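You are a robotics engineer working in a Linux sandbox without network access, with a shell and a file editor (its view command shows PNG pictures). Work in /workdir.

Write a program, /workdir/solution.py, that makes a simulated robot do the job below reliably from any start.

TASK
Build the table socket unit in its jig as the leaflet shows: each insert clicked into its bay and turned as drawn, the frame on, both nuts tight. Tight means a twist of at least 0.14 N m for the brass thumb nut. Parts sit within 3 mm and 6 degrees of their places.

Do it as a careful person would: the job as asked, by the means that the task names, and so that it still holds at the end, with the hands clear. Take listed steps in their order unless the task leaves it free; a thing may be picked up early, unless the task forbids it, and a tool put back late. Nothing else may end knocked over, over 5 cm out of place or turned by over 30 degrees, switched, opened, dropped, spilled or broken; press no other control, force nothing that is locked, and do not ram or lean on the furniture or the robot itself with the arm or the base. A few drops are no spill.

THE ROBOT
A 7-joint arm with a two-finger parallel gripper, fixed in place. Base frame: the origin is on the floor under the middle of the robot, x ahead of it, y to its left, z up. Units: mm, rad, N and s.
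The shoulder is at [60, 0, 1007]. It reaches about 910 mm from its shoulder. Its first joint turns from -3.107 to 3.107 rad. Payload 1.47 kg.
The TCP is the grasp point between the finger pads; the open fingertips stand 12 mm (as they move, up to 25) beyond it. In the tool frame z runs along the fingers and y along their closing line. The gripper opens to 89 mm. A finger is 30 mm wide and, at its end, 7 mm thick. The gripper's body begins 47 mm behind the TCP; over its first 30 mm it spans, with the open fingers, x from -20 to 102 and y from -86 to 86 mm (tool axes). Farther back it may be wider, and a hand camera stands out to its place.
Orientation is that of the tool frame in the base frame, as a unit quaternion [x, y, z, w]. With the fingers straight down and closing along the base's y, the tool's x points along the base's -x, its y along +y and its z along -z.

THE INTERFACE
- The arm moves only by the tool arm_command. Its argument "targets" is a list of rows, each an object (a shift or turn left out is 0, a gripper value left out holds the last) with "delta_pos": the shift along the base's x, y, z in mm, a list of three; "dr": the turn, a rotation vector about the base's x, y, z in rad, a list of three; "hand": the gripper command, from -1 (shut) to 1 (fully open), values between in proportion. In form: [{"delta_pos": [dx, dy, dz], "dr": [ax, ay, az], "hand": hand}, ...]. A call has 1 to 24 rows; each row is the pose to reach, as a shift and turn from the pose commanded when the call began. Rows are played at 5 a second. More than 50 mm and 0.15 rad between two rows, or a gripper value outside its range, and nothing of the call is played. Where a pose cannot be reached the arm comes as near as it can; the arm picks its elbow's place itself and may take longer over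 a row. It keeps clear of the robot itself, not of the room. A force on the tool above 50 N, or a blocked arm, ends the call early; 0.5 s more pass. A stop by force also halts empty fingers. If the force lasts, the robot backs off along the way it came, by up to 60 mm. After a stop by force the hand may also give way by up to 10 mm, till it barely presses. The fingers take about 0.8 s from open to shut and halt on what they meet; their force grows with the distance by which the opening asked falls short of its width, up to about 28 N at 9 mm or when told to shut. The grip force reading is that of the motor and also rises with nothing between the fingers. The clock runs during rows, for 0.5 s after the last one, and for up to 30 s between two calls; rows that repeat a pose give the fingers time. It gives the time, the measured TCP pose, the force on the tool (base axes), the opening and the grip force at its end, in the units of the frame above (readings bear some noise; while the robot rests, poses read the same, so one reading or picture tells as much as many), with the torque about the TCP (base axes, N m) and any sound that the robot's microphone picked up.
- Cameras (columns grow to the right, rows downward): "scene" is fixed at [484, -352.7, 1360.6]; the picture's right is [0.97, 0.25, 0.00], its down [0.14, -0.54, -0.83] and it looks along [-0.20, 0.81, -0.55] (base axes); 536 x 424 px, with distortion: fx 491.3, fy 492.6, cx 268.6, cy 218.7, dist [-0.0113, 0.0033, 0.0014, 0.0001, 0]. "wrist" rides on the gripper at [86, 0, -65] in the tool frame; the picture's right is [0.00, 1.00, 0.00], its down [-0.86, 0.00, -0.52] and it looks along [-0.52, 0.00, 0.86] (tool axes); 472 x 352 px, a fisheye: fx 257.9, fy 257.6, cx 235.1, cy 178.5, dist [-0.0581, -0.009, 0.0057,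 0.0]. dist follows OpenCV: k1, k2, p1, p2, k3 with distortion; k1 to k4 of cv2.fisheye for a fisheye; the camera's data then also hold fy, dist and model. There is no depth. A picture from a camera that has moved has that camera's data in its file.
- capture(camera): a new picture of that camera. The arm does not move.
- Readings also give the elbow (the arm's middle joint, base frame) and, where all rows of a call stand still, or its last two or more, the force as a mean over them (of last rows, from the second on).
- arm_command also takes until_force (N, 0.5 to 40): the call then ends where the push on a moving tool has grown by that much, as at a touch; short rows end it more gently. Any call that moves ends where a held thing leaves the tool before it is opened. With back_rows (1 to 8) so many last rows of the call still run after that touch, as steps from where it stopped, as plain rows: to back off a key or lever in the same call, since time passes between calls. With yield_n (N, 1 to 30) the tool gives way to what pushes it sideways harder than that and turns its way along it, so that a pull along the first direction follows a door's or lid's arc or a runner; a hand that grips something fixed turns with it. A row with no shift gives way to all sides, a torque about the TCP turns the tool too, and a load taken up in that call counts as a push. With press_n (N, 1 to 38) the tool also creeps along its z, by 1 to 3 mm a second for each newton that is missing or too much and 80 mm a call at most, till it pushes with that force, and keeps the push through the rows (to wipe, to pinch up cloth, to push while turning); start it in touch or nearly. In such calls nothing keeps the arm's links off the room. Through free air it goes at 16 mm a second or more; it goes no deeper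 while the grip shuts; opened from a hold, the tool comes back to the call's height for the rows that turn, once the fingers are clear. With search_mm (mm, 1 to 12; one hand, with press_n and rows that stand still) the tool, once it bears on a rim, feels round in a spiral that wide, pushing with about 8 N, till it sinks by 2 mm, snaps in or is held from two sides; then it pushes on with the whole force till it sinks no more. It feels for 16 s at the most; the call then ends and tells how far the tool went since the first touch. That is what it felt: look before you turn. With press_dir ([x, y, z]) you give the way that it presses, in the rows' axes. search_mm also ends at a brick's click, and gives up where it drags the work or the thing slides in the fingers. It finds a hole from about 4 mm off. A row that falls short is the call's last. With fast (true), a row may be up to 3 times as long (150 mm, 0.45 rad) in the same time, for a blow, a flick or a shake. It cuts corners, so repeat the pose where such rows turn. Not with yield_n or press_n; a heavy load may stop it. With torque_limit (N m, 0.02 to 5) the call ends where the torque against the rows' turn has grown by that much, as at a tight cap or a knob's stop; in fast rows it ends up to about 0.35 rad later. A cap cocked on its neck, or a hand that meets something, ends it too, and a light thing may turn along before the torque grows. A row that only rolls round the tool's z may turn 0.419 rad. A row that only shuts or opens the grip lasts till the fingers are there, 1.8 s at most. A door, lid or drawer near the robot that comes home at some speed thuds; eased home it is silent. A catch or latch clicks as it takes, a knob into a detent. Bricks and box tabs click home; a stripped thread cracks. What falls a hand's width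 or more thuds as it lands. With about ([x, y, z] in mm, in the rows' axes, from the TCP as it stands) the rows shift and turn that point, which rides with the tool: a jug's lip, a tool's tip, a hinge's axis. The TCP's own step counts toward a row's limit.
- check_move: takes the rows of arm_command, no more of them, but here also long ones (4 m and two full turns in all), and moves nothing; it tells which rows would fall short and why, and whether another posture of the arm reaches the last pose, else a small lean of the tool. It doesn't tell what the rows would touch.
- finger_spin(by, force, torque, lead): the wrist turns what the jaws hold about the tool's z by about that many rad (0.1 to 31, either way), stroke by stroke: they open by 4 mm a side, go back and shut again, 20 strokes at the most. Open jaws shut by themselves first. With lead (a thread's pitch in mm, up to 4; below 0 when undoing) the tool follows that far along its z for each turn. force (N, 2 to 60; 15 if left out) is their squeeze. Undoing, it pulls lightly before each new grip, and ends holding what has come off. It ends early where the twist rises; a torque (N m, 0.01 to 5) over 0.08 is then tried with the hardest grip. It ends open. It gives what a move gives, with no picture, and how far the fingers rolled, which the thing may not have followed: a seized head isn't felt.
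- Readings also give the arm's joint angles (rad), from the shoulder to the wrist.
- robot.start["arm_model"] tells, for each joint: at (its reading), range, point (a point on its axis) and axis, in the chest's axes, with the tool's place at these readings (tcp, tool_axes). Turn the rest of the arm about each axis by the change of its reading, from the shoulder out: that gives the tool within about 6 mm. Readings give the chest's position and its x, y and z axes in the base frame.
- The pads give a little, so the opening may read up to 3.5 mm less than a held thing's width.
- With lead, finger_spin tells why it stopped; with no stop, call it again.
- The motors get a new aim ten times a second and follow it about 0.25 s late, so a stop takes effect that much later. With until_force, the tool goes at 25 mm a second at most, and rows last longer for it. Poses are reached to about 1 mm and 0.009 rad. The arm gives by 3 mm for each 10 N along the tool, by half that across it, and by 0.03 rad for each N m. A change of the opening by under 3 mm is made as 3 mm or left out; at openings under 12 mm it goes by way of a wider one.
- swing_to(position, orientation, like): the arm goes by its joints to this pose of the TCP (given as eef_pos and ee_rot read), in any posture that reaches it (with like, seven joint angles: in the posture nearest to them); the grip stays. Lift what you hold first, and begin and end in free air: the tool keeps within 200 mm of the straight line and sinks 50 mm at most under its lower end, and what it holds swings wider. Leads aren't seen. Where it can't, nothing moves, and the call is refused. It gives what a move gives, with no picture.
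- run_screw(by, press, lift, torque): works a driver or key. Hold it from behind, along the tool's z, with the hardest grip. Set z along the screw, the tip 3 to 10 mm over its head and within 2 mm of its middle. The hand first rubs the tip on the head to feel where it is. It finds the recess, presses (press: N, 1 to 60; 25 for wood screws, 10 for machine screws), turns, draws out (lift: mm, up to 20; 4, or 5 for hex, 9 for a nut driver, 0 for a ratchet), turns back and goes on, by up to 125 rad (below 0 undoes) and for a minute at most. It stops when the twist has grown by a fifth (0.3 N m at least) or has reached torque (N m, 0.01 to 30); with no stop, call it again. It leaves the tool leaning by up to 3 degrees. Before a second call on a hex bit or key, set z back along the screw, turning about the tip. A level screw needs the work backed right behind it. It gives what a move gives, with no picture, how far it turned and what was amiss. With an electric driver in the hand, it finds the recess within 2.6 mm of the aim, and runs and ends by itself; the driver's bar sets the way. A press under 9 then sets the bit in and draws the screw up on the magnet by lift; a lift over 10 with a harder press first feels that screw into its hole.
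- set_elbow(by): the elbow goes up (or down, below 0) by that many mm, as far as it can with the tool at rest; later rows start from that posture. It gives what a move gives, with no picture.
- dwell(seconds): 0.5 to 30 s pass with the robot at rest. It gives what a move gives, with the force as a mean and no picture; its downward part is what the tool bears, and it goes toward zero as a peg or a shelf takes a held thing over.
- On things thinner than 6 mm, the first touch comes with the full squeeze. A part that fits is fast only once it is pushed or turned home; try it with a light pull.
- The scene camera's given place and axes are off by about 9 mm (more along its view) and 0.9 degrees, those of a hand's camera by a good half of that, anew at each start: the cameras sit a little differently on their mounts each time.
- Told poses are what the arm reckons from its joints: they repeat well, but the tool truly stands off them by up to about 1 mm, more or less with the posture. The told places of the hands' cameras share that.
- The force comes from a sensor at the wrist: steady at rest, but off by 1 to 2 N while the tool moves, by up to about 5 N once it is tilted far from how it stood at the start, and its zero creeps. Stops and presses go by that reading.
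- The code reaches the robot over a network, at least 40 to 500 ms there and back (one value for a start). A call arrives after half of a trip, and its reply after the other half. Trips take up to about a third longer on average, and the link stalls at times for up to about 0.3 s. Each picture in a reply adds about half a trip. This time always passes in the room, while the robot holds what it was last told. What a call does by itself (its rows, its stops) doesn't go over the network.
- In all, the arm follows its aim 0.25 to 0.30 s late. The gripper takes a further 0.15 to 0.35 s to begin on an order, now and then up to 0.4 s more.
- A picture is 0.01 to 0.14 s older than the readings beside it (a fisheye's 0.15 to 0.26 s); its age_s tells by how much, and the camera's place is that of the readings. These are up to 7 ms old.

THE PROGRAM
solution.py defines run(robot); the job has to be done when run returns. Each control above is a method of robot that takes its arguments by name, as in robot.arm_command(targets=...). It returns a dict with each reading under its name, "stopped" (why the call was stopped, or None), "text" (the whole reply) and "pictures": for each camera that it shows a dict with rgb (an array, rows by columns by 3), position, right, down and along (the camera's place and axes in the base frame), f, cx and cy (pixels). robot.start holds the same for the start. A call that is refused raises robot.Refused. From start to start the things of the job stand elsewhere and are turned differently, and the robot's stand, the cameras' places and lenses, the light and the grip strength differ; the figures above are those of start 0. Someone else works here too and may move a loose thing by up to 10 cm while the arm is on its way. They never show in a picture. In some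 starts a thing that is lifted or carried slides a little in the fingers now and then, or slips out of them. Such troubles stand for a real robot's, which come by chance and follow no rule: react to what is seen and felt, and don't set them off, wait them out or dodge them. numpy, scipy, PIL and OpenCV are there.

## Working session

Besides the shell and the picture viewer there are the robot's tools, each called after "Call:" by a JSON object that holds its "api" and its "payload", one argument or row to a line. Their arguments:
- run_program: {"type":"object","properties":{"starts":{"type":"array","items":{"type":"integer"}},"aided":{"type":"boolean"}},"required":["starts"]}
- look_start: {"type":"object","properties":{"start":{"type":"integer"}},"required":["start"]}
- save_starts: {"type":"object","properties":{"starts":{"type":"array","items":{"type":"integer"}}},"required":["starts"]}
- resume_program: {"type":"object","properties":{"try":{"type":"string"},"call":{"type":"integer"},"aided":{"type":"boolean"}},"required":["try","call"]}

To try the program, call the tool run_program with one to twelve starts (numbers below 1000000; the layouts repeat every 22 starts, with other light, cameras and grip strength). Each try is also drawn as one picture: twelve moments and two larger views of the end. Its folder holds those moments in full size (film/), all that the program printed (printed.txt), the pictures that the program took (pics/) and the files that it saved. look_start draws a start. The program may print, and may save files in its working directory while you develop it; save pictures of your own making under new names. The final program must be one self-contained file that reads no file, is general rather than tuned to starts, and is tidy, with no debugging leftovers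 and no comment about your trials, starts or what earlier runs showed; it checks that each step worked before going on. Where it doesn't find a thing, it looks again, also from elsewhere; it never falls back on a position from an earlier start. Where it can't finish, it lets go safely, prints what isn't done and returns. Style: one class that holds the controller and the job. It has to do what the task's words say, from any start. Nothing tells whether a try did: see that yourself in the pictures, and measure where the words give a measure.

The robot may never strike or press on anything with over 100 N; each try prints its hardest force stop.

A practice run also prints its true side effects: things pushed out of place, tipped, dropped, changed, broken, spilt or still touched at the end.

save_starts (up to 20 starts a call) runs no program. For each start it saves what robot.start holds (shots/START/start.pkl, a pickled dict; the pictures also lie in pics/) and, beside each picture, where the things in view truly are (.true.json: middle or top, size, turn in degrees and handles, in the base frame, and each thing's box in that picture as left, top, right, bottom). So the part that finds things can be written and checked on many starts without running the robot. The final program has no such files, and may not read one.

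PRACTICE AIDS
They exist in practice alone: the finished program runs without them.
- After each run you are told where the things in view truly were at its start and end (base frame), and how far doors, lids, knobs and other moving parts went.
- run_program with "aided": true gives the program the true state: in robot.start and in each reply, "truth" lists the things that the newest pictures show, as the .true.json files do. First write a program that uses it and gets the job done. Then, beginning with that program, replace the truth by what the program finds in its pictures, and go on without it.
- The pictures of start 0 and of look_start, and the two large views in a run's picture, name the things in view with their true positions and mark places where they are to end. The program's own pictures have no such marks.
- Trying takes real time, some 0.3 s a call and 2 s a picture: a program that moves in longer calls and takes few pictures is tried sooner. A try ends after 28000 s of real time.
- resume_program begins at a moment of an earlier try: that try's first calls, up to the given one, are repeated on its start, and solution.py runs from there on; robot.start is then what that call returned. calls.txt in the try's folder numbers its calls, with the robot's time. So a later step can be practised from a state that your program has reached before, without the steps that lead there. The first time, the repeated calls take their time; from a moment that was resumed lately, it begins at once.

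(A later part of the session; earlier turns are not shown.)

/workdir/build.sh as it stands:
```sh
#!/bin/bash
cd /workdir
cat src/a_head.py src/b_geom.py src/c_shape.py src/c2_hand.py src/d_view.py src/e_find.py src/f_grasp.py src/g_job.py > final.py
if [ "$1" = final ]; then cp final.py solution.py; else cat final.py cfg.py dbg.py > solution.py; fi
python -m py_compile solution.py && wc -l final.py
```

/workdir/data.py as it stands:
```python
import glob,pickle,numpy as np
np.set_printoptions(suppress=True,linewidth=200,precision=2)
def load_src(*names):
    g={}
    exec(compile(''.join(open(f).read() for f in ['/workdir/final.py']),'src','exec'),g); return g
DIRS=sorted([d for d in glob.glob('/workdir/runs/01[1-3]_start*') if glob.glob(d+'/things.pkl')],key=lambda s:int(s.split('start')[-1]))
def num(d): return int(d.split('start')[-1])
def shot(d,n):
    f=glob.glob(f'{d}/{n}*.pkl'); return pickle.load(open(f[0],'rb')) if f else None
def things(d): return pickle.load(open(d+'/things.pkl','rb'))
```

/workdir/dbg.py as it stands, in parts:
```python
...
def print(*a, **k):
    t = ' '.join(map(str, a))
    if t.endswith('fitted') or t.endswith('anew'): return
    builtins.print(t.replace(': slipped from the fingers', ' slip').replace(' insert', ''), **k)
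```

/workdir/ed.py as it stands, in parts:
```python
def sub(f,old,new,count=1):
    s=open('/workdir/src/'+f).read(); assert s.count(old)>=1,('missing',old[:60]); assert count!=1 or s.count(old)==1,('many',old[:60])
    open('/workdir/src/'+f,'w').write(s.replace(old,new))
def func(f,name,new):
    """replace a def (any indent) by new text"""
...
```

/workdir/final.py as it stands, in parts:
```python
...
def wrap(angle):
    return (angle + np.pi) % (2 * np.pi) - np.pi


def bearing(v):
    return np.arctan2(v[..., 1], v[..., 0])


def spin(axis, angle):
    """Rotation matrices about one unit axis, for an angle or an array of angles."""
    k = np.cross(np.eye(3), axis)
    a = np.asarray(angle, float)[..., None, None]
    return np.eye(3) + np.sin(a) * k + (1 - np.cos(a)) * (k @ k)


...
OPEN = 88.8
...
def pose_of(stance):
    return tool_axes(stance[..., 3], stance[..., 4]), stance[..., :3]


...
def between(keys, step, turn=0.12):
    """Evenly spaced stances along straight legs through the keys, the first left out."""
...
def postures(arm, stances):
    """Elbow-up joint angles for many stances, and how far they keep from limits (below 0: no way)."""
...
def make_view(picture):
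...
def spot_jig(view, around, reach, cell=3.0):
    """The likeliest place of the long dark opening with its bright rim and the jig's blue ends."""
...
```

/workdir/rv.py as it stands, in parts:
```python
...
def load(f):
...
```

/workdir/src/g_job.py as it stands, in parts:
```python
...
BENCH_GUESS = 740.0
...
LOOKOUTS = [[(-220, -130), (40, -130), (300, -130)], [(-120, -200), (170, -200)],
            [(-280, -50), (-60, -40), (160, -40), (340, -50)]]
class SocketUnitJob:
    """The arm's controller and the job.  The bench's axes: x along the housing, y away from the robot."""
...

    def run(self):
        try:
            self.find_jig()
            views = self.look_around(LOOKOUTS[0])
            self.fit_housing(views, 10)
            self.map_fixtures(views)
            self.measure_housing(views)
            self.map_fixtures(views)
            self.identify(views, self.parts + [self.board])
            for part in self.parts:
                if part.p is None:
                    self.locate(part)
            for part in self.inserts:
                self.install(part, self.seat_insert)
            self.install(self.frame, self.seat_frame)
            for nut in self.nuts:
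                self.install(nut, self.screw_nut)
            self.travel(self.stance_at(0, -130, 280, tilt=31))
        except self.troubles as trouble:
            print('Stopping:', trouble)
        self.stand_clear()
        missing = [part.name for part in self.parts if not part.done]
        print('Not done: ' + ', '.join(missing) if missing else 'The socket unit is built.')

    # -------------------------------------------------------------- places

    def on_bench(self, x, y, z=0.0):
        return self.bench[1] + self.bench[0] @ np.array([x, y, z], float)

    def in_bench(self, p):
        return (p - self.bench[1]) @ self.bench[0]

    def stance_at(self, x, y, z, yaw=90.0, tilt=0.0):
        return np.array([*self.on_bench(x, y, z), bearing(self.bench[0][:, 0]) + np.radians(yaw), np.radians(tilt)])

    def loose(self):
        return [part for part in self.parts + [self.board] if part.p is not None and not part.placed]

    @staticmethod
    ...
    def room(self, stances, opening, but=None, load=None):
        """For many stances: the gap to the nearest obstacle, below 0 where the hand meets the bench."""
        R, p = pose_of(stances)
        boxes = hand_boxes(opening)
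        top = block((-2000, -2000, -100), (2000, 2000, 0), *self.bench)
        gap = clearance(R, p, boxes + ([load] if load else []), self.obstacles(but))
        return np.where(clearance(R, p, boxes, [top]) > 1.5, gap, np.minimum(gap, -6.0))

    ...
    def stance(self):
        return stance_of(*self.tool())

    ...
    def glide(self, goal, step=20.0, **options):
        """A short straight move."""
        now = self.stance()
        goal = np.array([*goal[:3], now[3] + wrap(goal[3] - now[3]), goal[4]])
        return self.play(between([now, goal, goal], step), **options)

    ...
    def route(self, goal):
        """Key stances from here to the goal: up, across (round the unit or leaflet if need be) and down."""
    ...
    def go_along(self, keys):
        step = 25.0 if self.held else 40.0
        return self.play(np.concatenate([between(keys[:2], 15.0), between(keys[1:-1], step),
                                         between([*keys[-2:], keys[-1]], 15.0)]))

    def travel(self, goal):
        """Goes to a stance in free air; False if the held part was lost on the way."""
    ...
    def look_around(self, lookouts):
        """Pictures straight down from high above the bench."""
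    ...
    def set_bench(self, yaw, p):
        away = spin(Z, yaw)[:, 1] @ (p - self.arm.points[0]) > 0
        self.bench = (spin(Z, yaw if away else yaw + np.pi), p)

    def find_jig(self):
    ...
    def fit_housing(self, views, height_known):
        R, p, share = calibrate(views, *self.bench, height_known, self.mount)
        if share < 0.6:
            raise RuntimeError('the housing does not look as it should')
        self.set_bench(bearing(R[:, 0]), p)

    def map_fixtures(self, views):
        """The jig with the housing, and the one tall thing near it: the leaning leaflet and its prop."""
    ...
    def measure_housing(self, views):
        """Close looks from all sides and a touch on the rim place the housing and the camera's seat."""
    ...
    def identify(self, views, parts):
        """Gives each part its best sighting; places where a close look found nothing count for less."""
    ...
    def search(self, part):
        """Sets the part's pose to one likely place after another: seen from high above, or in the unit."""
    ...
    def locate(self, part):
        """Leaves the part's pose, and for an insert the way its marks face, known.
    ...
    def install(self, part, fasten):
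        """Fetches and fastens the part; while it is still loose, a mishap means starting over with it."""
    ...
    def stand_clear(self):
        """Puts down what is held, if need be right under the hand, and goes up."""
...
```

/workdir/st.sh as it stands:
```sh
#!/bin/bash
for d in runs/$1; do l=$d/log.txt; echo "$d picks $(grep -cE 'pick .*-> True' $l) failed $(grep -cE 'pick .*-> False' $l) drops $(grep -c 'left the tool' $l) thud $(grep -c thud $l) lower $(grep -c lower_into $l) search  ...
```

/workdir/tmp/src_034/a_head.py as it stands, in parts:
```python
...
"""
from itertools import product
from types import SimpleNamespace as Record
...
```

Call:
{"api": "save_starts", "payload": {
  "starts": [308]
}}

```text
shots/308: start.pkl, pics/000_scene.true.json, pics/000_wrist.true.json
```

```bash
cd /workdir && cat > t_first.py <<'E'
from rv import *
import sys
for n in sys.argv[1:]:
    st=pickle.load(open(f'shots/{n}/start.pkl','rb'))
    class F: start=st; Refused=KeyError
    job=SocketUnitJob(F); shoulder=job.arm.points[0]*[1,1,0]+BENCH_GUESS*Z
    scene=make_view(st['pictures']['scene']); sc,yaw,p=spot_jig(scene,shoulder+250*X,800)
    job.set_bench(yaw,p); s=job.stance_at(0,-130,280,tilt=31)
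    print(n,'score',round(sc,2),np.degrees(yaw).round(),p,'ease',postures(job.arm,s[None])[1],'start',st['eef_pos'],job.in_bench(np.array(st['eef_pos'])),'room',job.room(job.stance()[None],OPEN))
    try: job.route(s)
    except RuntimeError as e: print('  ',e)
E
python t_first.py 308 0
```

```text
308 score 1.08 135.0 [365.96 490.32 740.  ] ease [0.48] start [391.4, -1.0, 1080.3] [ 365.41 -329.43  340.3 ] room [12.]
   there is no clear way for the hand
0 score 1.08 135.0 [357.28 515.48 740.  ] ease [0.48] start [103.1, 361.1, 1077.2] [ -70.57 -288.89  337.2 ] room [12.]
```

View /workdir/runs/040_start308/pics/000_scene.png

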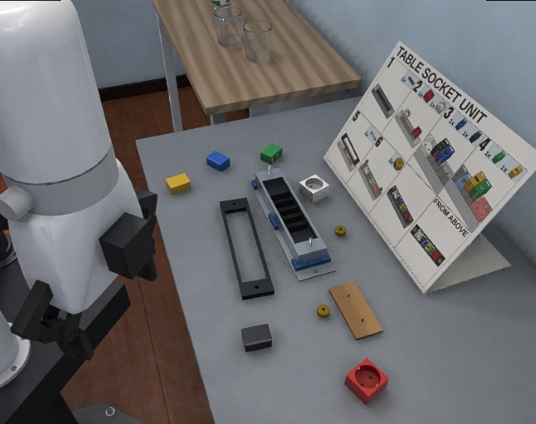

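```bash
cd /workdir && python - <<'E'
from rv import *
st=pickle.load(open('shots/308/start.pkl','rb'))
class F: start=st; Refused=KeyError
job=SocketUnitJob(F); shoulder=job.arm.points[0]*[1,1,0]+BENCH_GUESS*Z
scene=make_view(st['pictures']['scene']); sc,yaw,p=spot_jig(scene,shoulder+250*X,800)
job.set_bench(yaw,p); s=job.stance_at(0,-130,280,tilt=31)
print(st['ee_rot'],st['joint angles'],job.stance(),s,job.arm.points[0])
ends=[job.stance(),s.copy()]
for end in ends:
    outward = bearing(end[:3] - job.arm.points[0]); end[3] = outward + wrap(end[3] - outward)
print(ends)
path=between(np.array(ends),25.); J,e=postures(job.arm,path)
for a,b,c in zip(path,J,e): print(a,b,c.round(2))
for d in sorted(glob.glob('shots/*'),key=lambda s:int(s.split('/')[1])):
    s=pickle.load(open(d+'/start.pkl','rb')); print(d[6:],np.round(s['eef_pos']).astype(int),np.round(s['ee_rot'],1),s['joint angles'][6],end=' | ')
E
```

```text
[0.0, 1.0, 0.0, 0.0] [0.955, -0.691, -0.658, 2.161, -0.4, 1.56, -2.719] [ 391.4    -1.   1080.3     3.14    0.  ] [ 274.04  398.4  1020.      0.79    0.54] [  60.1    0.3 1007. ]
[array([ 391.4 ,   -1.  , 1080.3 ,   -3.14,    0.  ]), array([ 274.04,  398.4 , 1020.  ,    0.79,    0.54])]
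[ 387.95   10.75 1078.53   -3.03    0.02] [ 0.03 -0.5   0.    2.18 -0.    1.47  3.06] -0.0
[ 384.5    22.49 1076.75   -2.91    0.03] [ 0.07 -0.49  0.    2.18 -0.01  1.48  2.98] 0.07
[ 381.04   34.24 1074.98   -2.8     0.05] [ 0.11 -0.49  0.    2.18 -0.01  1.49  2.91] 0.14
[ 377.59   45.99 1073.21   -2.68    0.06] [ 0.16 -0.48  0.    2.18 -0.02  1.5   2.84] 0.22
[ 374.14   57.74 1071.43   -2.56    0.08] [ 0.2  -0.48  0.    2.18 -0.03  1.51  2.77] 0.28
[ 370.69   69.48 1069.66   -2.45    0.1 ] [ 0.25 -0.47  0.    2.18 -0.04  1.52  2.7 ] 0.35
[ 367.24   81.23 1067.89   -2.33    0.11] [ 0.3  -0.46  0.    2.18 -0.05  1.53  2.64] 0.42
[ 363.79   92.98 1066.11   -2.22    0.13] [ 0.35 -0.46  0.    2.18 -0.07  1.53  2.57] 0.48
[ 360.33  104.72 1064.34   -2.1     0.14] [ 0.4  -0.45  0.    2.18 -0.09  1.53  2.51] 0.54
[ 356.88  116.47 1062.56   -1.99    0.16] [ 0.45 -0.44  0.    2.18 -0.1   1.53  2.45] 0.61
[ 353.43  128.22 1060.79   -1.87    0.18] [ 0.5  -0.44  0.    2.18 -0.12  1.53  2.39] 0.67
[ 349.98  139.97 1059.02   -1.76    0.19] [ 0.55 -0.43  0.    2.18 -0.14  1.52  2.33] 0.73
[ 346.53  151.71 1057.24   -1.64    0.21] [ 0.61 -0.42  0.    2.18 -0.16  1.52  2.27] 0.79
[ 343.07  163.46 1055.47   -1.52    0.22] [ 0.66 -0.42  0.    2.18 -0.18  1.51  2.21] 0.85
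[ 339.62  175.21 1053.7    -1.41    0.24] [ 0.71 -0.41  0.    2.19 -0.2   1.5   2.14] 0.91
[ 336.17  186.95 1051.92   -1.29    0.25] [ 0.76 -0.41  0.    2.19 -0.23  1.48  2.08] 0.97
[ 332.72  198.7  1050.15   -1.18    0.27] [ 0.8  -0.41  0.    2.2  -0.25  1.46  2.02] 0.96
[ 329.27  210.45 1048.38   -1.06    0.29] [ 0.85 -0.41  0.    2.21 -0.27  1.44  1.96] 0.95
[ 325.82  222.19 1046.6    -0.95    0.3 ] [ 0.89 -0.41  0.    2.22 -0.29  1.42  1.9 ] 0.94
[ 322.36  233.94 1044.83   -0.83    0.32] [ 0.93 -0.41  0.    2.23 -0.32  1.39  1.83] 0.93
[ 318.91  245.69 1043.06   -0.72    0.33] [ 0.97 -0.41  0.    2.25 -0.34  1.36  1.77] 0.91
[ 315.46  257.44 1041.28   -0.6     0.35] [ 1.01 -0.41  0.    2.26 -0.36  1.32  1.7 ] 0.9
[ 312.01  269.18 1039.51   -0.49    0.37] [ 1.04 -0.42  0.    2.28 -0.38  1.28  1.63] 0.88
[ 308.56  280.93 1037.74   -0.37    0.38] [ 1.06 -0.42  0.    2.3  -0.4   1.24  1.56] 0.86
[ 305.1   292.68 1035.96   -0.25    0.4 ] [ 1.09 -0.43  0.    2.32 -0.42  1.19  1.49] 0.84
[ 301.65  304.42 1034.19   -0.14    0.41] [ 1.11 -0.43  0.    2.34 -0.43  1.13  1.41] 0.82
[ 298.2   316.17 1032.41   -0.02    0.43] [ 1.12 -0.44  0.    2.36 -0.45  1.08  1.33] 0.8
[ 294.75  327.92 1030.64    0.09    0.45] [ 1.13 -0.44  0.    2.38 -0.45  1.01  1.25] 0.78
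[ 291.3   339.67 1028.87    0.21    0.46] [ 1.14 -0.45  0.    2.4  -0.46  0.95  1.16] 0.75
[ 287.84  351.41 1027.09    0.32    0.48] [ 1.14 -0.45  0.    2.43 -0.45  0.88  1.06] 0.73
[ 284.39  363.16 1025.32    0.44    0.49] [ 1.14 -0.45  0.    2.45 -0.44  0.8   0.96] 0.7
[ 280.94  374.91 1023.55    0.55    0.51] [ 1.14 -0.44  0.    2.46 -0.42  0.73  0.84] 0.63
[ 277.49  386.65 1021.77    0.67    0.53] [ 1.13 -0.43  0.    2.48 -0.38  0.65  0.71] 0.55
[ 274.04  398.4  1020.      0.79    0.54] [ 1.13 -0.42  0.    2.49 -0.32  0.58  0.57] 0.48
0 [ 103  361 1077] [0. 1. 0. 0.] -1.693 | 1 [ 428  320 1013] [0. 1. 0. 0.] -2.424 | 2 [ 463   -6 1002] [-0.  1.  0.  0.] 2.363 | 3 [ 262  456 1068] [-0.  1.  0.  0.] -1.991 | 4 [383 170 997] [0. 1. 0. 0.] -2.416 | 5 [ 122  446 1094] [-0.  1.  0.  0.] -1.71 | 6 [ 185  324 1020] [0. 1. 0. 0.] -1.939 | 7 [ 416  -36 1030] [ 0.  1. -0.  0.] -2.573 | 8 [ 278  279 1027] [0. 1. 0. 0.] -2.227 | 9 [  67  447 1031] [0. 1. 0. 0.] -1.588 | 10 [ 449  111 1009] [0. 1. 0. 0.] -2.334 | 11 [ 263  378 1093] [0. 1. 0. 0.] -2.065 | 12 [342 150 992] [-0.  1.  0.  0.] -2.405 | 13 [ 454  280 1024] [0. 1. 0. 0.] -2.524 | 14 [443 134 995] [-0.  1. -0.  0.] -2.349 | 15 [ 258  367 1000] [0. 1. 0. 0.] -2.07 | 16 [ -35  499 1090] [0. 1. 0. 0.] -1.381 | 17 [ 408  173 1044] [-0.  1. -0.  0.] -2.456 | 18 [ 260  311 1097] [0. 1. 0. 0.] -2.169 | 19 [ 397 -274 1056] [0. 1. 0. 0.] 2.463 | 20 [ 204  323 1034] [0. 1. 0. 0.] -2.007 | 21 [ 495   73 1064] [0. 1. 0. 0.] -2.468 | 308 [ 391   -1 1080] [0. 1. 0. 0.] -2.719 | 
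```

```bash
cd /workdir && python - <<'E'
import re
L=open('runs/040_start307/log.txt').read().split('\n')
for i,l in enumerate(L):
    if 'straighten' in l or 'swing_to' in l: print(i,l.strip()[:200])
n=[i for i,l in enumerate(L) if 'travel' in l and re.search(r'q\[',l) and abs(float(re.search(r'q\[(.*)\]',l).group(1).split()[2]))>1.5]
print(n)
for l in L[n[0]-12:n[0]+22] if n else []:
    if '] look' not in l: print(re.sub(r' +',' ',l.strip())[:230])
E
./st.sh '040*' | cut -c1-125
```

```text
342 [438 t1046] straighten_arm -> None
[338]
[420 t1003] feel_down (231.7 -173.7 37.0|117.7 -35.0) -> True at(231.6 -172.7 36.1|117.5 -35.1) F[0.0, 0.9, -0.8] w60.8
[421 t1004] feel_down (231.7 -173.7 31.0|117.7 -35.0) -> True at(231.7 -174.7 31.8|118.0 -35.0) F[0.1, 1.0, -1.0] w60.8
[422 t1006] pick black tip(231.4 -172.9 31.3|117.6 -35.0)o61 -> True at(231.7 -174.5 31.9|118.0 -35.0) F[0.2, 1.0, -0.9] w44.8
[422 t1006] free_stance 0.96 . -> (234.4 -175.5 28.9|133.0 55.0)
[423 t1012] travel (234.4 -175.5 84.0|133.0 55.0) -> True at(234.7 -175.3 83.1|133.1 55.2) F[0.1, 1.1, -1.0] w44.8 q[-1. 0.36 1.04 2.49 1.07 0.76 -2.46]
[426 t1018] feel_down (234.4 -175.5 33.9|133.0 55.0) 3.00 -> True at(234.8 -175.4 34.1|133.1 55.2) F[0.2, 1.3, -0.7] w44.8
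<427 arm_command> [442.3, 166.3, 768.0] [0.3, 1.1, -0.5] 44.8 ["stopped in row 7: the force on the tool changed by as much as was asked; the commanded pose now lies on the row's line, as far along as the tool got"]
[427 t1020] feel_down (234.4 -175.5 26.4|133.0 55.0) 2.50 1.50 -> False at(234.8 -175.3 27.9|133.1 54.7) F[0.3, 1.1, -0.5] w44.8
[428 t1021] let_go 60.80 -> None
[430 t1025] set_down 0.96 -> None at(234.6 -175.5 71.0|133.0 54.7) F[0.2, 1.2, -0.7] w88.8
[432 t1031] travel (213.5 -153.0 108.5|134.9 0.0) -> True at(213.0 -153.1 108.9|135.2 0.0) F[0.3, 0.9, -0.7] w88.8 q[-1.37 -0.19 1.84 2.35 0.27 0.76 -1.3 ]
[434 t1032] find_near . black 0.55 -> True black [ 220.6 -160.3 15.2] z[-0.01 -0. 1. ] y[0.73 0.69 0.01] s1.00
[434 t1032] locate black -> None black [ 220.6 -160.3 15.2] z[-0.01 -0. 1. ] y[0.73 0.69 0.01] s1.00 T[ 220.6 -160.2 15.9]t0
[438 t1046] straighten_arm -> None
[439 t1049] travel (218.1 -150.9 108.5|104.9 0.0) -> True at(217.8 -151.1 107.9|104.8 -0.3) F[0.3, 0.9, -0.7] w88.8 q[ 0.7 0.07 -0.23 2.34 0.01 0.74 -0.58]
[443 t1058] travel (230.4 -160.3 108.5|-0.1 0.0) -> True at(230.6 -161.0 108.7|-0.0 -0.2) F[0.1, 1.1, -0.6] w88.8 q[ 0.65 0.04 -0.22 2.36 0.02 0.73 1.2 ]
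[447 t1070] travel (213.7 -167.2 108.5|-135.1 0.0) -> True at(213.6 -167.0 108.3|-135.2 0.1) F[0.1, 1.1, -0.7] w88.8 q[ 0.62 0.01 -0.15 2.4 0. 0.73 -2.68]
[452 t1084] travel (223.2 -169.7 108.5|-75.1 0.0) -> True at(223.2 -169.5 108.3|-74.8 0.3) F[-0.1, 1.3, -0.7] w88.8 q[ 0.45 0.02 -0.01 2.4 -0.01 0.73 2.54]
[454 t1086] study black . -> True black [ 220.5 -160.1 16. ] z[0. 0. 1.] y[ 0.73 0.69 -0. ] s0.96 T[ 220.6 -160.2 15.9]t0
[454 t1086] locate black -> None black [ 220.5 -160.1 16. ] z[0. 0. 1.] y[ 0.73 0.69 -0. ] s0.96 T[ 220.6 -160.2 15.9]t0
[456 t1111] travel (220.5 -160.1 78.2|43.5 0.0) -> True at(220.1 -160.5 78.0|43.2 -0.2) F[0.3, 1.1, -1.1] w88.8 q[ 0.45 0.11 0.01 2.39 -0.01 0.65 0.49]
[460 t1117] feel_down (220.5 -159.8 54.2|43.4 0.0) -> True at(220.9 -159.8 54.1|43.8 -0.1) F[0.2, 1.4, -0.7] w38.1
[461 t1119] feel_down (220.5 -159.8 48.2|43.4 0.0) -> True at(220.6 -159.3 48.5|43.2 0.4) F[0.3, 1.3, -0.7] w38.1
[462 t1120] pick black fit(220.5 -160.1 48.2|43.5 0.0)o38 -> True at(220.7 -159.3 48.7|43.2 0.3) F[0.4, 1.3, -0.6] w22.4
[463 t1126] travel (-36.9 0.7 114.7|90.0 0.0) -> True at(-37.4 0.3 114.5|90.0 -0.2) F[0.2, 1.2, -0.8] w22.4 q[ 0.75 0.49 0.28 1.74 -0.16 0.94 0.31]
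[464 t1128] feel_down (-36.9 0.7 98.7|90.0 0.0) -> True at(-36.0 1.2 98.2|90.0 -0.2) F[0.0, 1.5, -1.0] w22.4
runs/040_start300 picks 26 failed 0 drops 1 thud 0 lower 9 search 0 straighten 0 room 0 holdF 0 touch 0.28 -0.01 -0.11 -0.11 
runs/040_start301 picks 33 failed 0 drops 8 thud 0 lower 9 search 0 straighten 0 room 0 holdF 0 touch 1.62 -0.20 0.00 -0.20 -
runs/040_start302 picks 26 failed 1 drops 1 thud 0 lower 9 search 0 straighten 0 room 0 holdF 0 touch 0.22 0.11 0.01 0.01 0.0
runs/040_start303 picks 22 failed 0 drops 1 thud 0 lower 9 search 0 straighten 1 room 1 holdF 0 touch 0.78 0.09 -0.01 -0.01 -
runs/040_start304 picks 25 failed 1 drops 3 thud 0 lower 9 search 0 straighten 0 room 0 holdF 0 touch 0.51 -0.21 -0.01 0.09 -
runs/040_start305 picks 24 failed 0 drops 2 thud 0 lower 9 search 0 straighten 0 room 0 holdF 0 touch -1.04 -0.30 -0.20 -0.10
runs/040_start306 picks 30 failed 0 drops 1 thud 0 lower 9 search 0 straighten 0 room 0 holdF 0 touch -0.30 0.10 0.00 0.00 -0
runs/040_start307 picks 37 failed 2 drops 1 thud 0 lower 9 search 0 straighten 1 room 0 holdF 0 touch 0.85 -0.03 0.07 -0.13 -
runs/040_start308 picks 0 failed 0 drops 0 thud 0 lower 0 search 0 straighten 0 room 0 holdF 0 touch 
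runs/040_start309 picks 22 failed 1 drops 3 thud 0 lower 9 search 0 straighten 0 room 0 holdF 1 touch -0.18 -0.10 -0.10 -0.30
runs/040_start310 picks 35 failed 2 drops 5 thud 0 lower 9 search 0 straighten 0 room 0 holdF 0 touch -0.56 0.19 0.09 -0.01 -
```

```bash
cd /workdir && python - <<'E'
from ed import *
func('g_job.py','run','''
    def run(self):
        try:
            self.survey()
            for part in self.inserts:
                self.install(part, self.seat_insert)
            self.install(self.frame, self.seat_frame)
            for nut in self.nuts:
                self.install(nut, self.screw_nut)
            self.travel(self.stance_at(0, -130, 280, tilt=31))
        except self.troubles as trouble:
            print('Stopping:', trouble)
        self.stand_clear()
        missing = [part.name for part in self.parts if not part.done]
        print('Not done: ' + ', '.join(missing) if missing else 'The socket unit is built.')

    def survey(self):
        """Finds the jig, measures the housing and finds all parts, starting over if that goes wrong."""
        for attempt in range(3):
            try:
                self.unwind_wrist()
                self.find_jig()
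                views = self.look_around(LOOKOUTS[0])
                self.fit_housing(views, 10)
                self.map_fixtures(views)
                self.measure_housing(views)
                self.map_fixtures(views)
                self.identify(views, [part for part in self.parts + [self.board] if part.p is None])
                for part in self.parts:
                    if part.p is None:
                        self.locate(part)
                return
            except self.troubles as trouble:
                if attempt == 2:
                    raise
                print('Starting over:', trouble)
                self.stand_clear()
''')
func('g_job.py','straighten_arm','''
    def unwind_wrist(self):
        """Turns the hand where it stands, halfway to the middle of its last joint's range."""
        self.glide(self.stance() + [0, 0, 0, self.reading['joint angles'][6] / 2, 0])

    def straighten_arm(self):
        """Brings the arm back to its usual posture, high up between the robot and the jig."""
        for out, up, aside in ((380, 300, 0), (380, 340, 0.3), (420, 340, -0.3)):
            outward = bearing(self.bench[1] - self.arm.points[0]) + aside
            x, y, _ = self.arm.points[0] + out * spin(Z, outward)[:, 0]
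            goal = np.array([x, y, self.bench[1][2] + up, outward, 0])
            R, p = pose_of(goal)
            if any(self.go_along(self.route(goal)) for _ in range(3)):
                with suppress(self.robot.Refused):
                    self.reading = self.robot.swing_to(position=p.tolist(),
                                                       orientation=Rotation.from_matrix(R).as_quat().tolist(),
                                                       like=postures(self.arm, goal[None])[0][0].tolist())
                    return
''')
sub('a_head.py',"from itertools","from contextlib import suppress\nfrom itertools")
E
cat src/a_head.py; ./build.sh; cat > t_first2.py <<'E'
from rv import *
rng=np.random.default_rng(0); bad=0;n=0
for L in range(22):
    st=pickle.load(open(f'shots/{L}/start.pkl','rb'))
    class F: start=st; Refused=KeyError
    job=SocketUnitJob(F); shoulder=job.arm.points[0]*[1,1,0]+BENCH_GUESS*Z
    sc,yaw,p=spot_jig(make_view(st['pictures']['scene']),shoulder+250*X,800); job.set_bench(yaw,p); s=job.stance_at(0,-130,280,tilt=31)
    b0=bearing(np.array(st['eef_pos'])-job.arm.points[0]); worst=9
    for k in range(25):
        b=b0+rng.uniform(-1,1); pos=job.arm.points[0]*[1,1,0]+rng.uniform(300,520)*spin(Z,b)[:,0]+rng.uniform(980,1100)*Z
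        m=wrap(b-np.pi); j7=np.clip(m,-2.75,2.75) if abs(m)<2.9 else rng.choice([-1,1])*rng.uniform(2.3,2.75)
        R,_=pose_of(np.array([0,0,0,np.pi+j7/2,0])); job.reading=dict(st,eef_pos=pos,ee_rot=Rotation.from_matrix(R).as_quat())
        n+=1
        try:
            keys=job.route(s); path=between(keys[1:-1],25.); worst=min(worst,postures(job.arm,path)[1].min())
        except RuntimeError as e: bad+=1; print(L,'FAIL',pos,job.in_bench(pos))
    print(L,round(worst,2),end=' | ')
print(bad,n)
E
python t_first2.py
```

```text
"""Builds the table socket unit in its jig: six inserts, the face frame, two thumb nuts.

Lengths are in mm, angles in rad.  A pose is a pair (R, p) in the robot's base frame.
"""
from contextlib import suppress
from itertools import product
from types import SimpleNamespace as Record

import cv2
import numpy as np
from scipy.optimize import least_squares
from scipy.spatial import KDTree
from scipy.spatial.transform import Rotation

X, Y, Z = np.eye(3)
1737 final.py
0 0.48 | 1 0.44 | 2 0.44 | 3 0.42 | 4 0.39 | 5 0.44 | 6 0.4 | 7 FAIL [ 490.65 -266.59  983.03] [ 507.51 -112.45  243.03]
7 0.54 | 8 0.47 | 9 0.44 | 10 0.5 | 11 0.49 | 12 0.48 | 13 FAIL [561.63  75.34 993.42] [ 464.8  -145.94  253.42]
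13 0.51 | 14 0.42 | 15 0.46 | 16 0.3 | 17 0.43 | 18 0.46 | 19 0.41 | 20 0.46 | 21 0.45 | 2 550
```

```bash
cd /workdir; cat build.sh; cat cfg.py; cat t_first2.py; wc -l src/*; grep -n "def " src/g_job.py
```

```text
#!/bin/bash
cd /workdir
cat src/a_head.py src/b_geom.py src/c_shape.py src/c2_hand.py src/d_view.py src/e_find.py src/f_grasp.py src/g_job.py > final.py
if [ "$1" = final ]; then cp final.py solution.py; else cat final.py cfg.py dbg.py > solution.py; fi
python -m py_compile solution.py && wc -l final.py
DROP, DROP_MAX, SKIP, SEED = dict(nut=0.4, frame=0.4, insert=0.25), 1, 0, 5
from rv import *
rng=np.random.default_rng(0); bad=0;n=0
for L in range(22):
    st=pickle.load(open(f'shots/{L}/start.pkl','rb'))
    class F: start=st; Refused=KeyError
    job=SocketUnitJob(F); shoulder=job.arm.points[0]*[1,1,0]+BENCH_GUESS*Z
    sc,yaw,p=spot_jig(make_view(st['pictures']['scene']),shoulder+250*X,800); job.set_bench(yaw,p); s=job.stance_at(0,-130,280,tilt=31)
    b0=bearing(np.array(st['eef_pos'])-job.arm.points[0]); worst=9
    for k in range(25):
        b=b0+rng.uniform(-1,1); pos=job.arm.points[0]*[1,1,0]+rng.uniform(300,520)*spin(Z,b)[:,0]+rng.uniform(980,1100)*Z
        m=wrap(b-np.pi); j7=np.clip(m,-2.75,2.75) if abs(m)<2.9 else rng.choice([-1,1])*rng.uniform(2.3,2.75)
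        R,_=pose_of(np.array([0,0,0,np.pi+j7/2,0])); job.reading=dict(st,eef_pos=pos,ee_rot=Rotation.from_matrix(R).as_quat())
        n+=1
        try:
            keys=job.route(s); path=between(keys[1:-1],25.); worst=min(worst,postures(job.arm,path)[1].min())
        except RuntimeError as e: bad+=1; print(L,'FAIL',pos,job.in_bench(pos))
    print(L,round(worst,2),end=' | ')
print(bad,n)
   15 src/a_head.py
   68 src/b_geom.py
  101 src/c2_hand.py
  104 src/c_shape.py
  164 src/d_view.py
  228 src/e_find.py
  132 src/f_grasp.py
  925 src/g_job.py
 1737 total
16:    def __init__(self, robot):
34:    def new_part(name, shape, x=0.0):
38:    def run(self):
53:    def survey(self):
77:    def on_bench(self, x, y, z=0.0):
80:    def in_bench(self, p):
83:    def stance_at(self, x, y, z, yaw=90.0, tilt=0.0):
86:    def loose(self):
90:    def box_of(part):
93:    def boxes_of(self, part):
100:    def things(self, but=None):
104:    def obstacles(self, but=None):
113:    def gap_round(self, shape, R, p, boxes):
116:    def room(self, stances, opening, but=None, load=None):
126:    def tool(self):
129:    def stance(self):
132:    def play(self, stances, **options):
146:    def glide(self, goal, step=20.0, **options):
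152:    def miss(self, goal):
156:    def settle(self, goal, within=0.6):
161:    def feel_down(self, goal, force=5.0, step=4.0):
165:    def sink(self, goal, force):
181:    def rise(self, by):
187:    def grip(self, opening):
191:    def length_of(self, keys):
196:    def route(self, goal):
230:    def go_along(self, keys):
235:    def travel(self, goal):
251:    def lift_elbow(self, stance):
258:    def unwind_wrist(self):
262:    def straighten_arm(self):
278:    def look(self):
287:    def look_around(self, lookouts):
297:    def set_bench(self, yaw, p):
301:    def find_jig(self):
317:    def fit_housing(self, views, height_known):
323:    def map_fixtures(self, views):
335:    def measure_housing(self, views):
357:    def orange_mark(self, views, sense):
363:    def sightings(self, view, part, near=None):
383:    def claim(self, part, R, p, share):
392:    def identify(self, views, parts):
401:    def search(self, part):
419:    def find_near(self, view, part, least):
430:    def follow_others(self, view, but, within=200):
438:    def resting_spots(self, part, around, reach):
450:    def study(self, part, views):
466:    def viewpoint(self, part, tried):
486:    def looks_at(self, part, count):
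499:    def locate(self, part):
534:    def waiting_height(self, stances):
538:    def best_grasp(self, part, grasps, least_gap=1.2):
564:    def has_slipped(self):
568:    def still_holding(self):
577:    def let_go(self, opening):
585:    def pick(self, part, grasp):
629:    def carrying(self, R, p):
635:    def free_stance(self, tilt, avoid):
674:    def set_down(self, tilt=None):
704:    def fetch(self, part):
724:    def make_room(self, part):
741:    def install(self, part, fasten):
762:    def home_of(self, part, bottom):
771:    def fell_home(self, part):
779:    def check_hold(self):
793:    def lower_into(self, stance, depth, force):
801:    def feel_in(self, part, bottom, depth, enough, force):
820:    def mark_placed(self, part, bottom):
824:    def over_unit(self, x, z, yaw):
828:    def touch(self, x, z, yaw, force, depth=4.0):
834:    def seat_insert(self, part):
848:    def click_home(self, part):
866:    def seat_frame(self, part):
884:    def screw_nut(self, nut):
910:    def stand_clear(self):
924:def run(robot):
```

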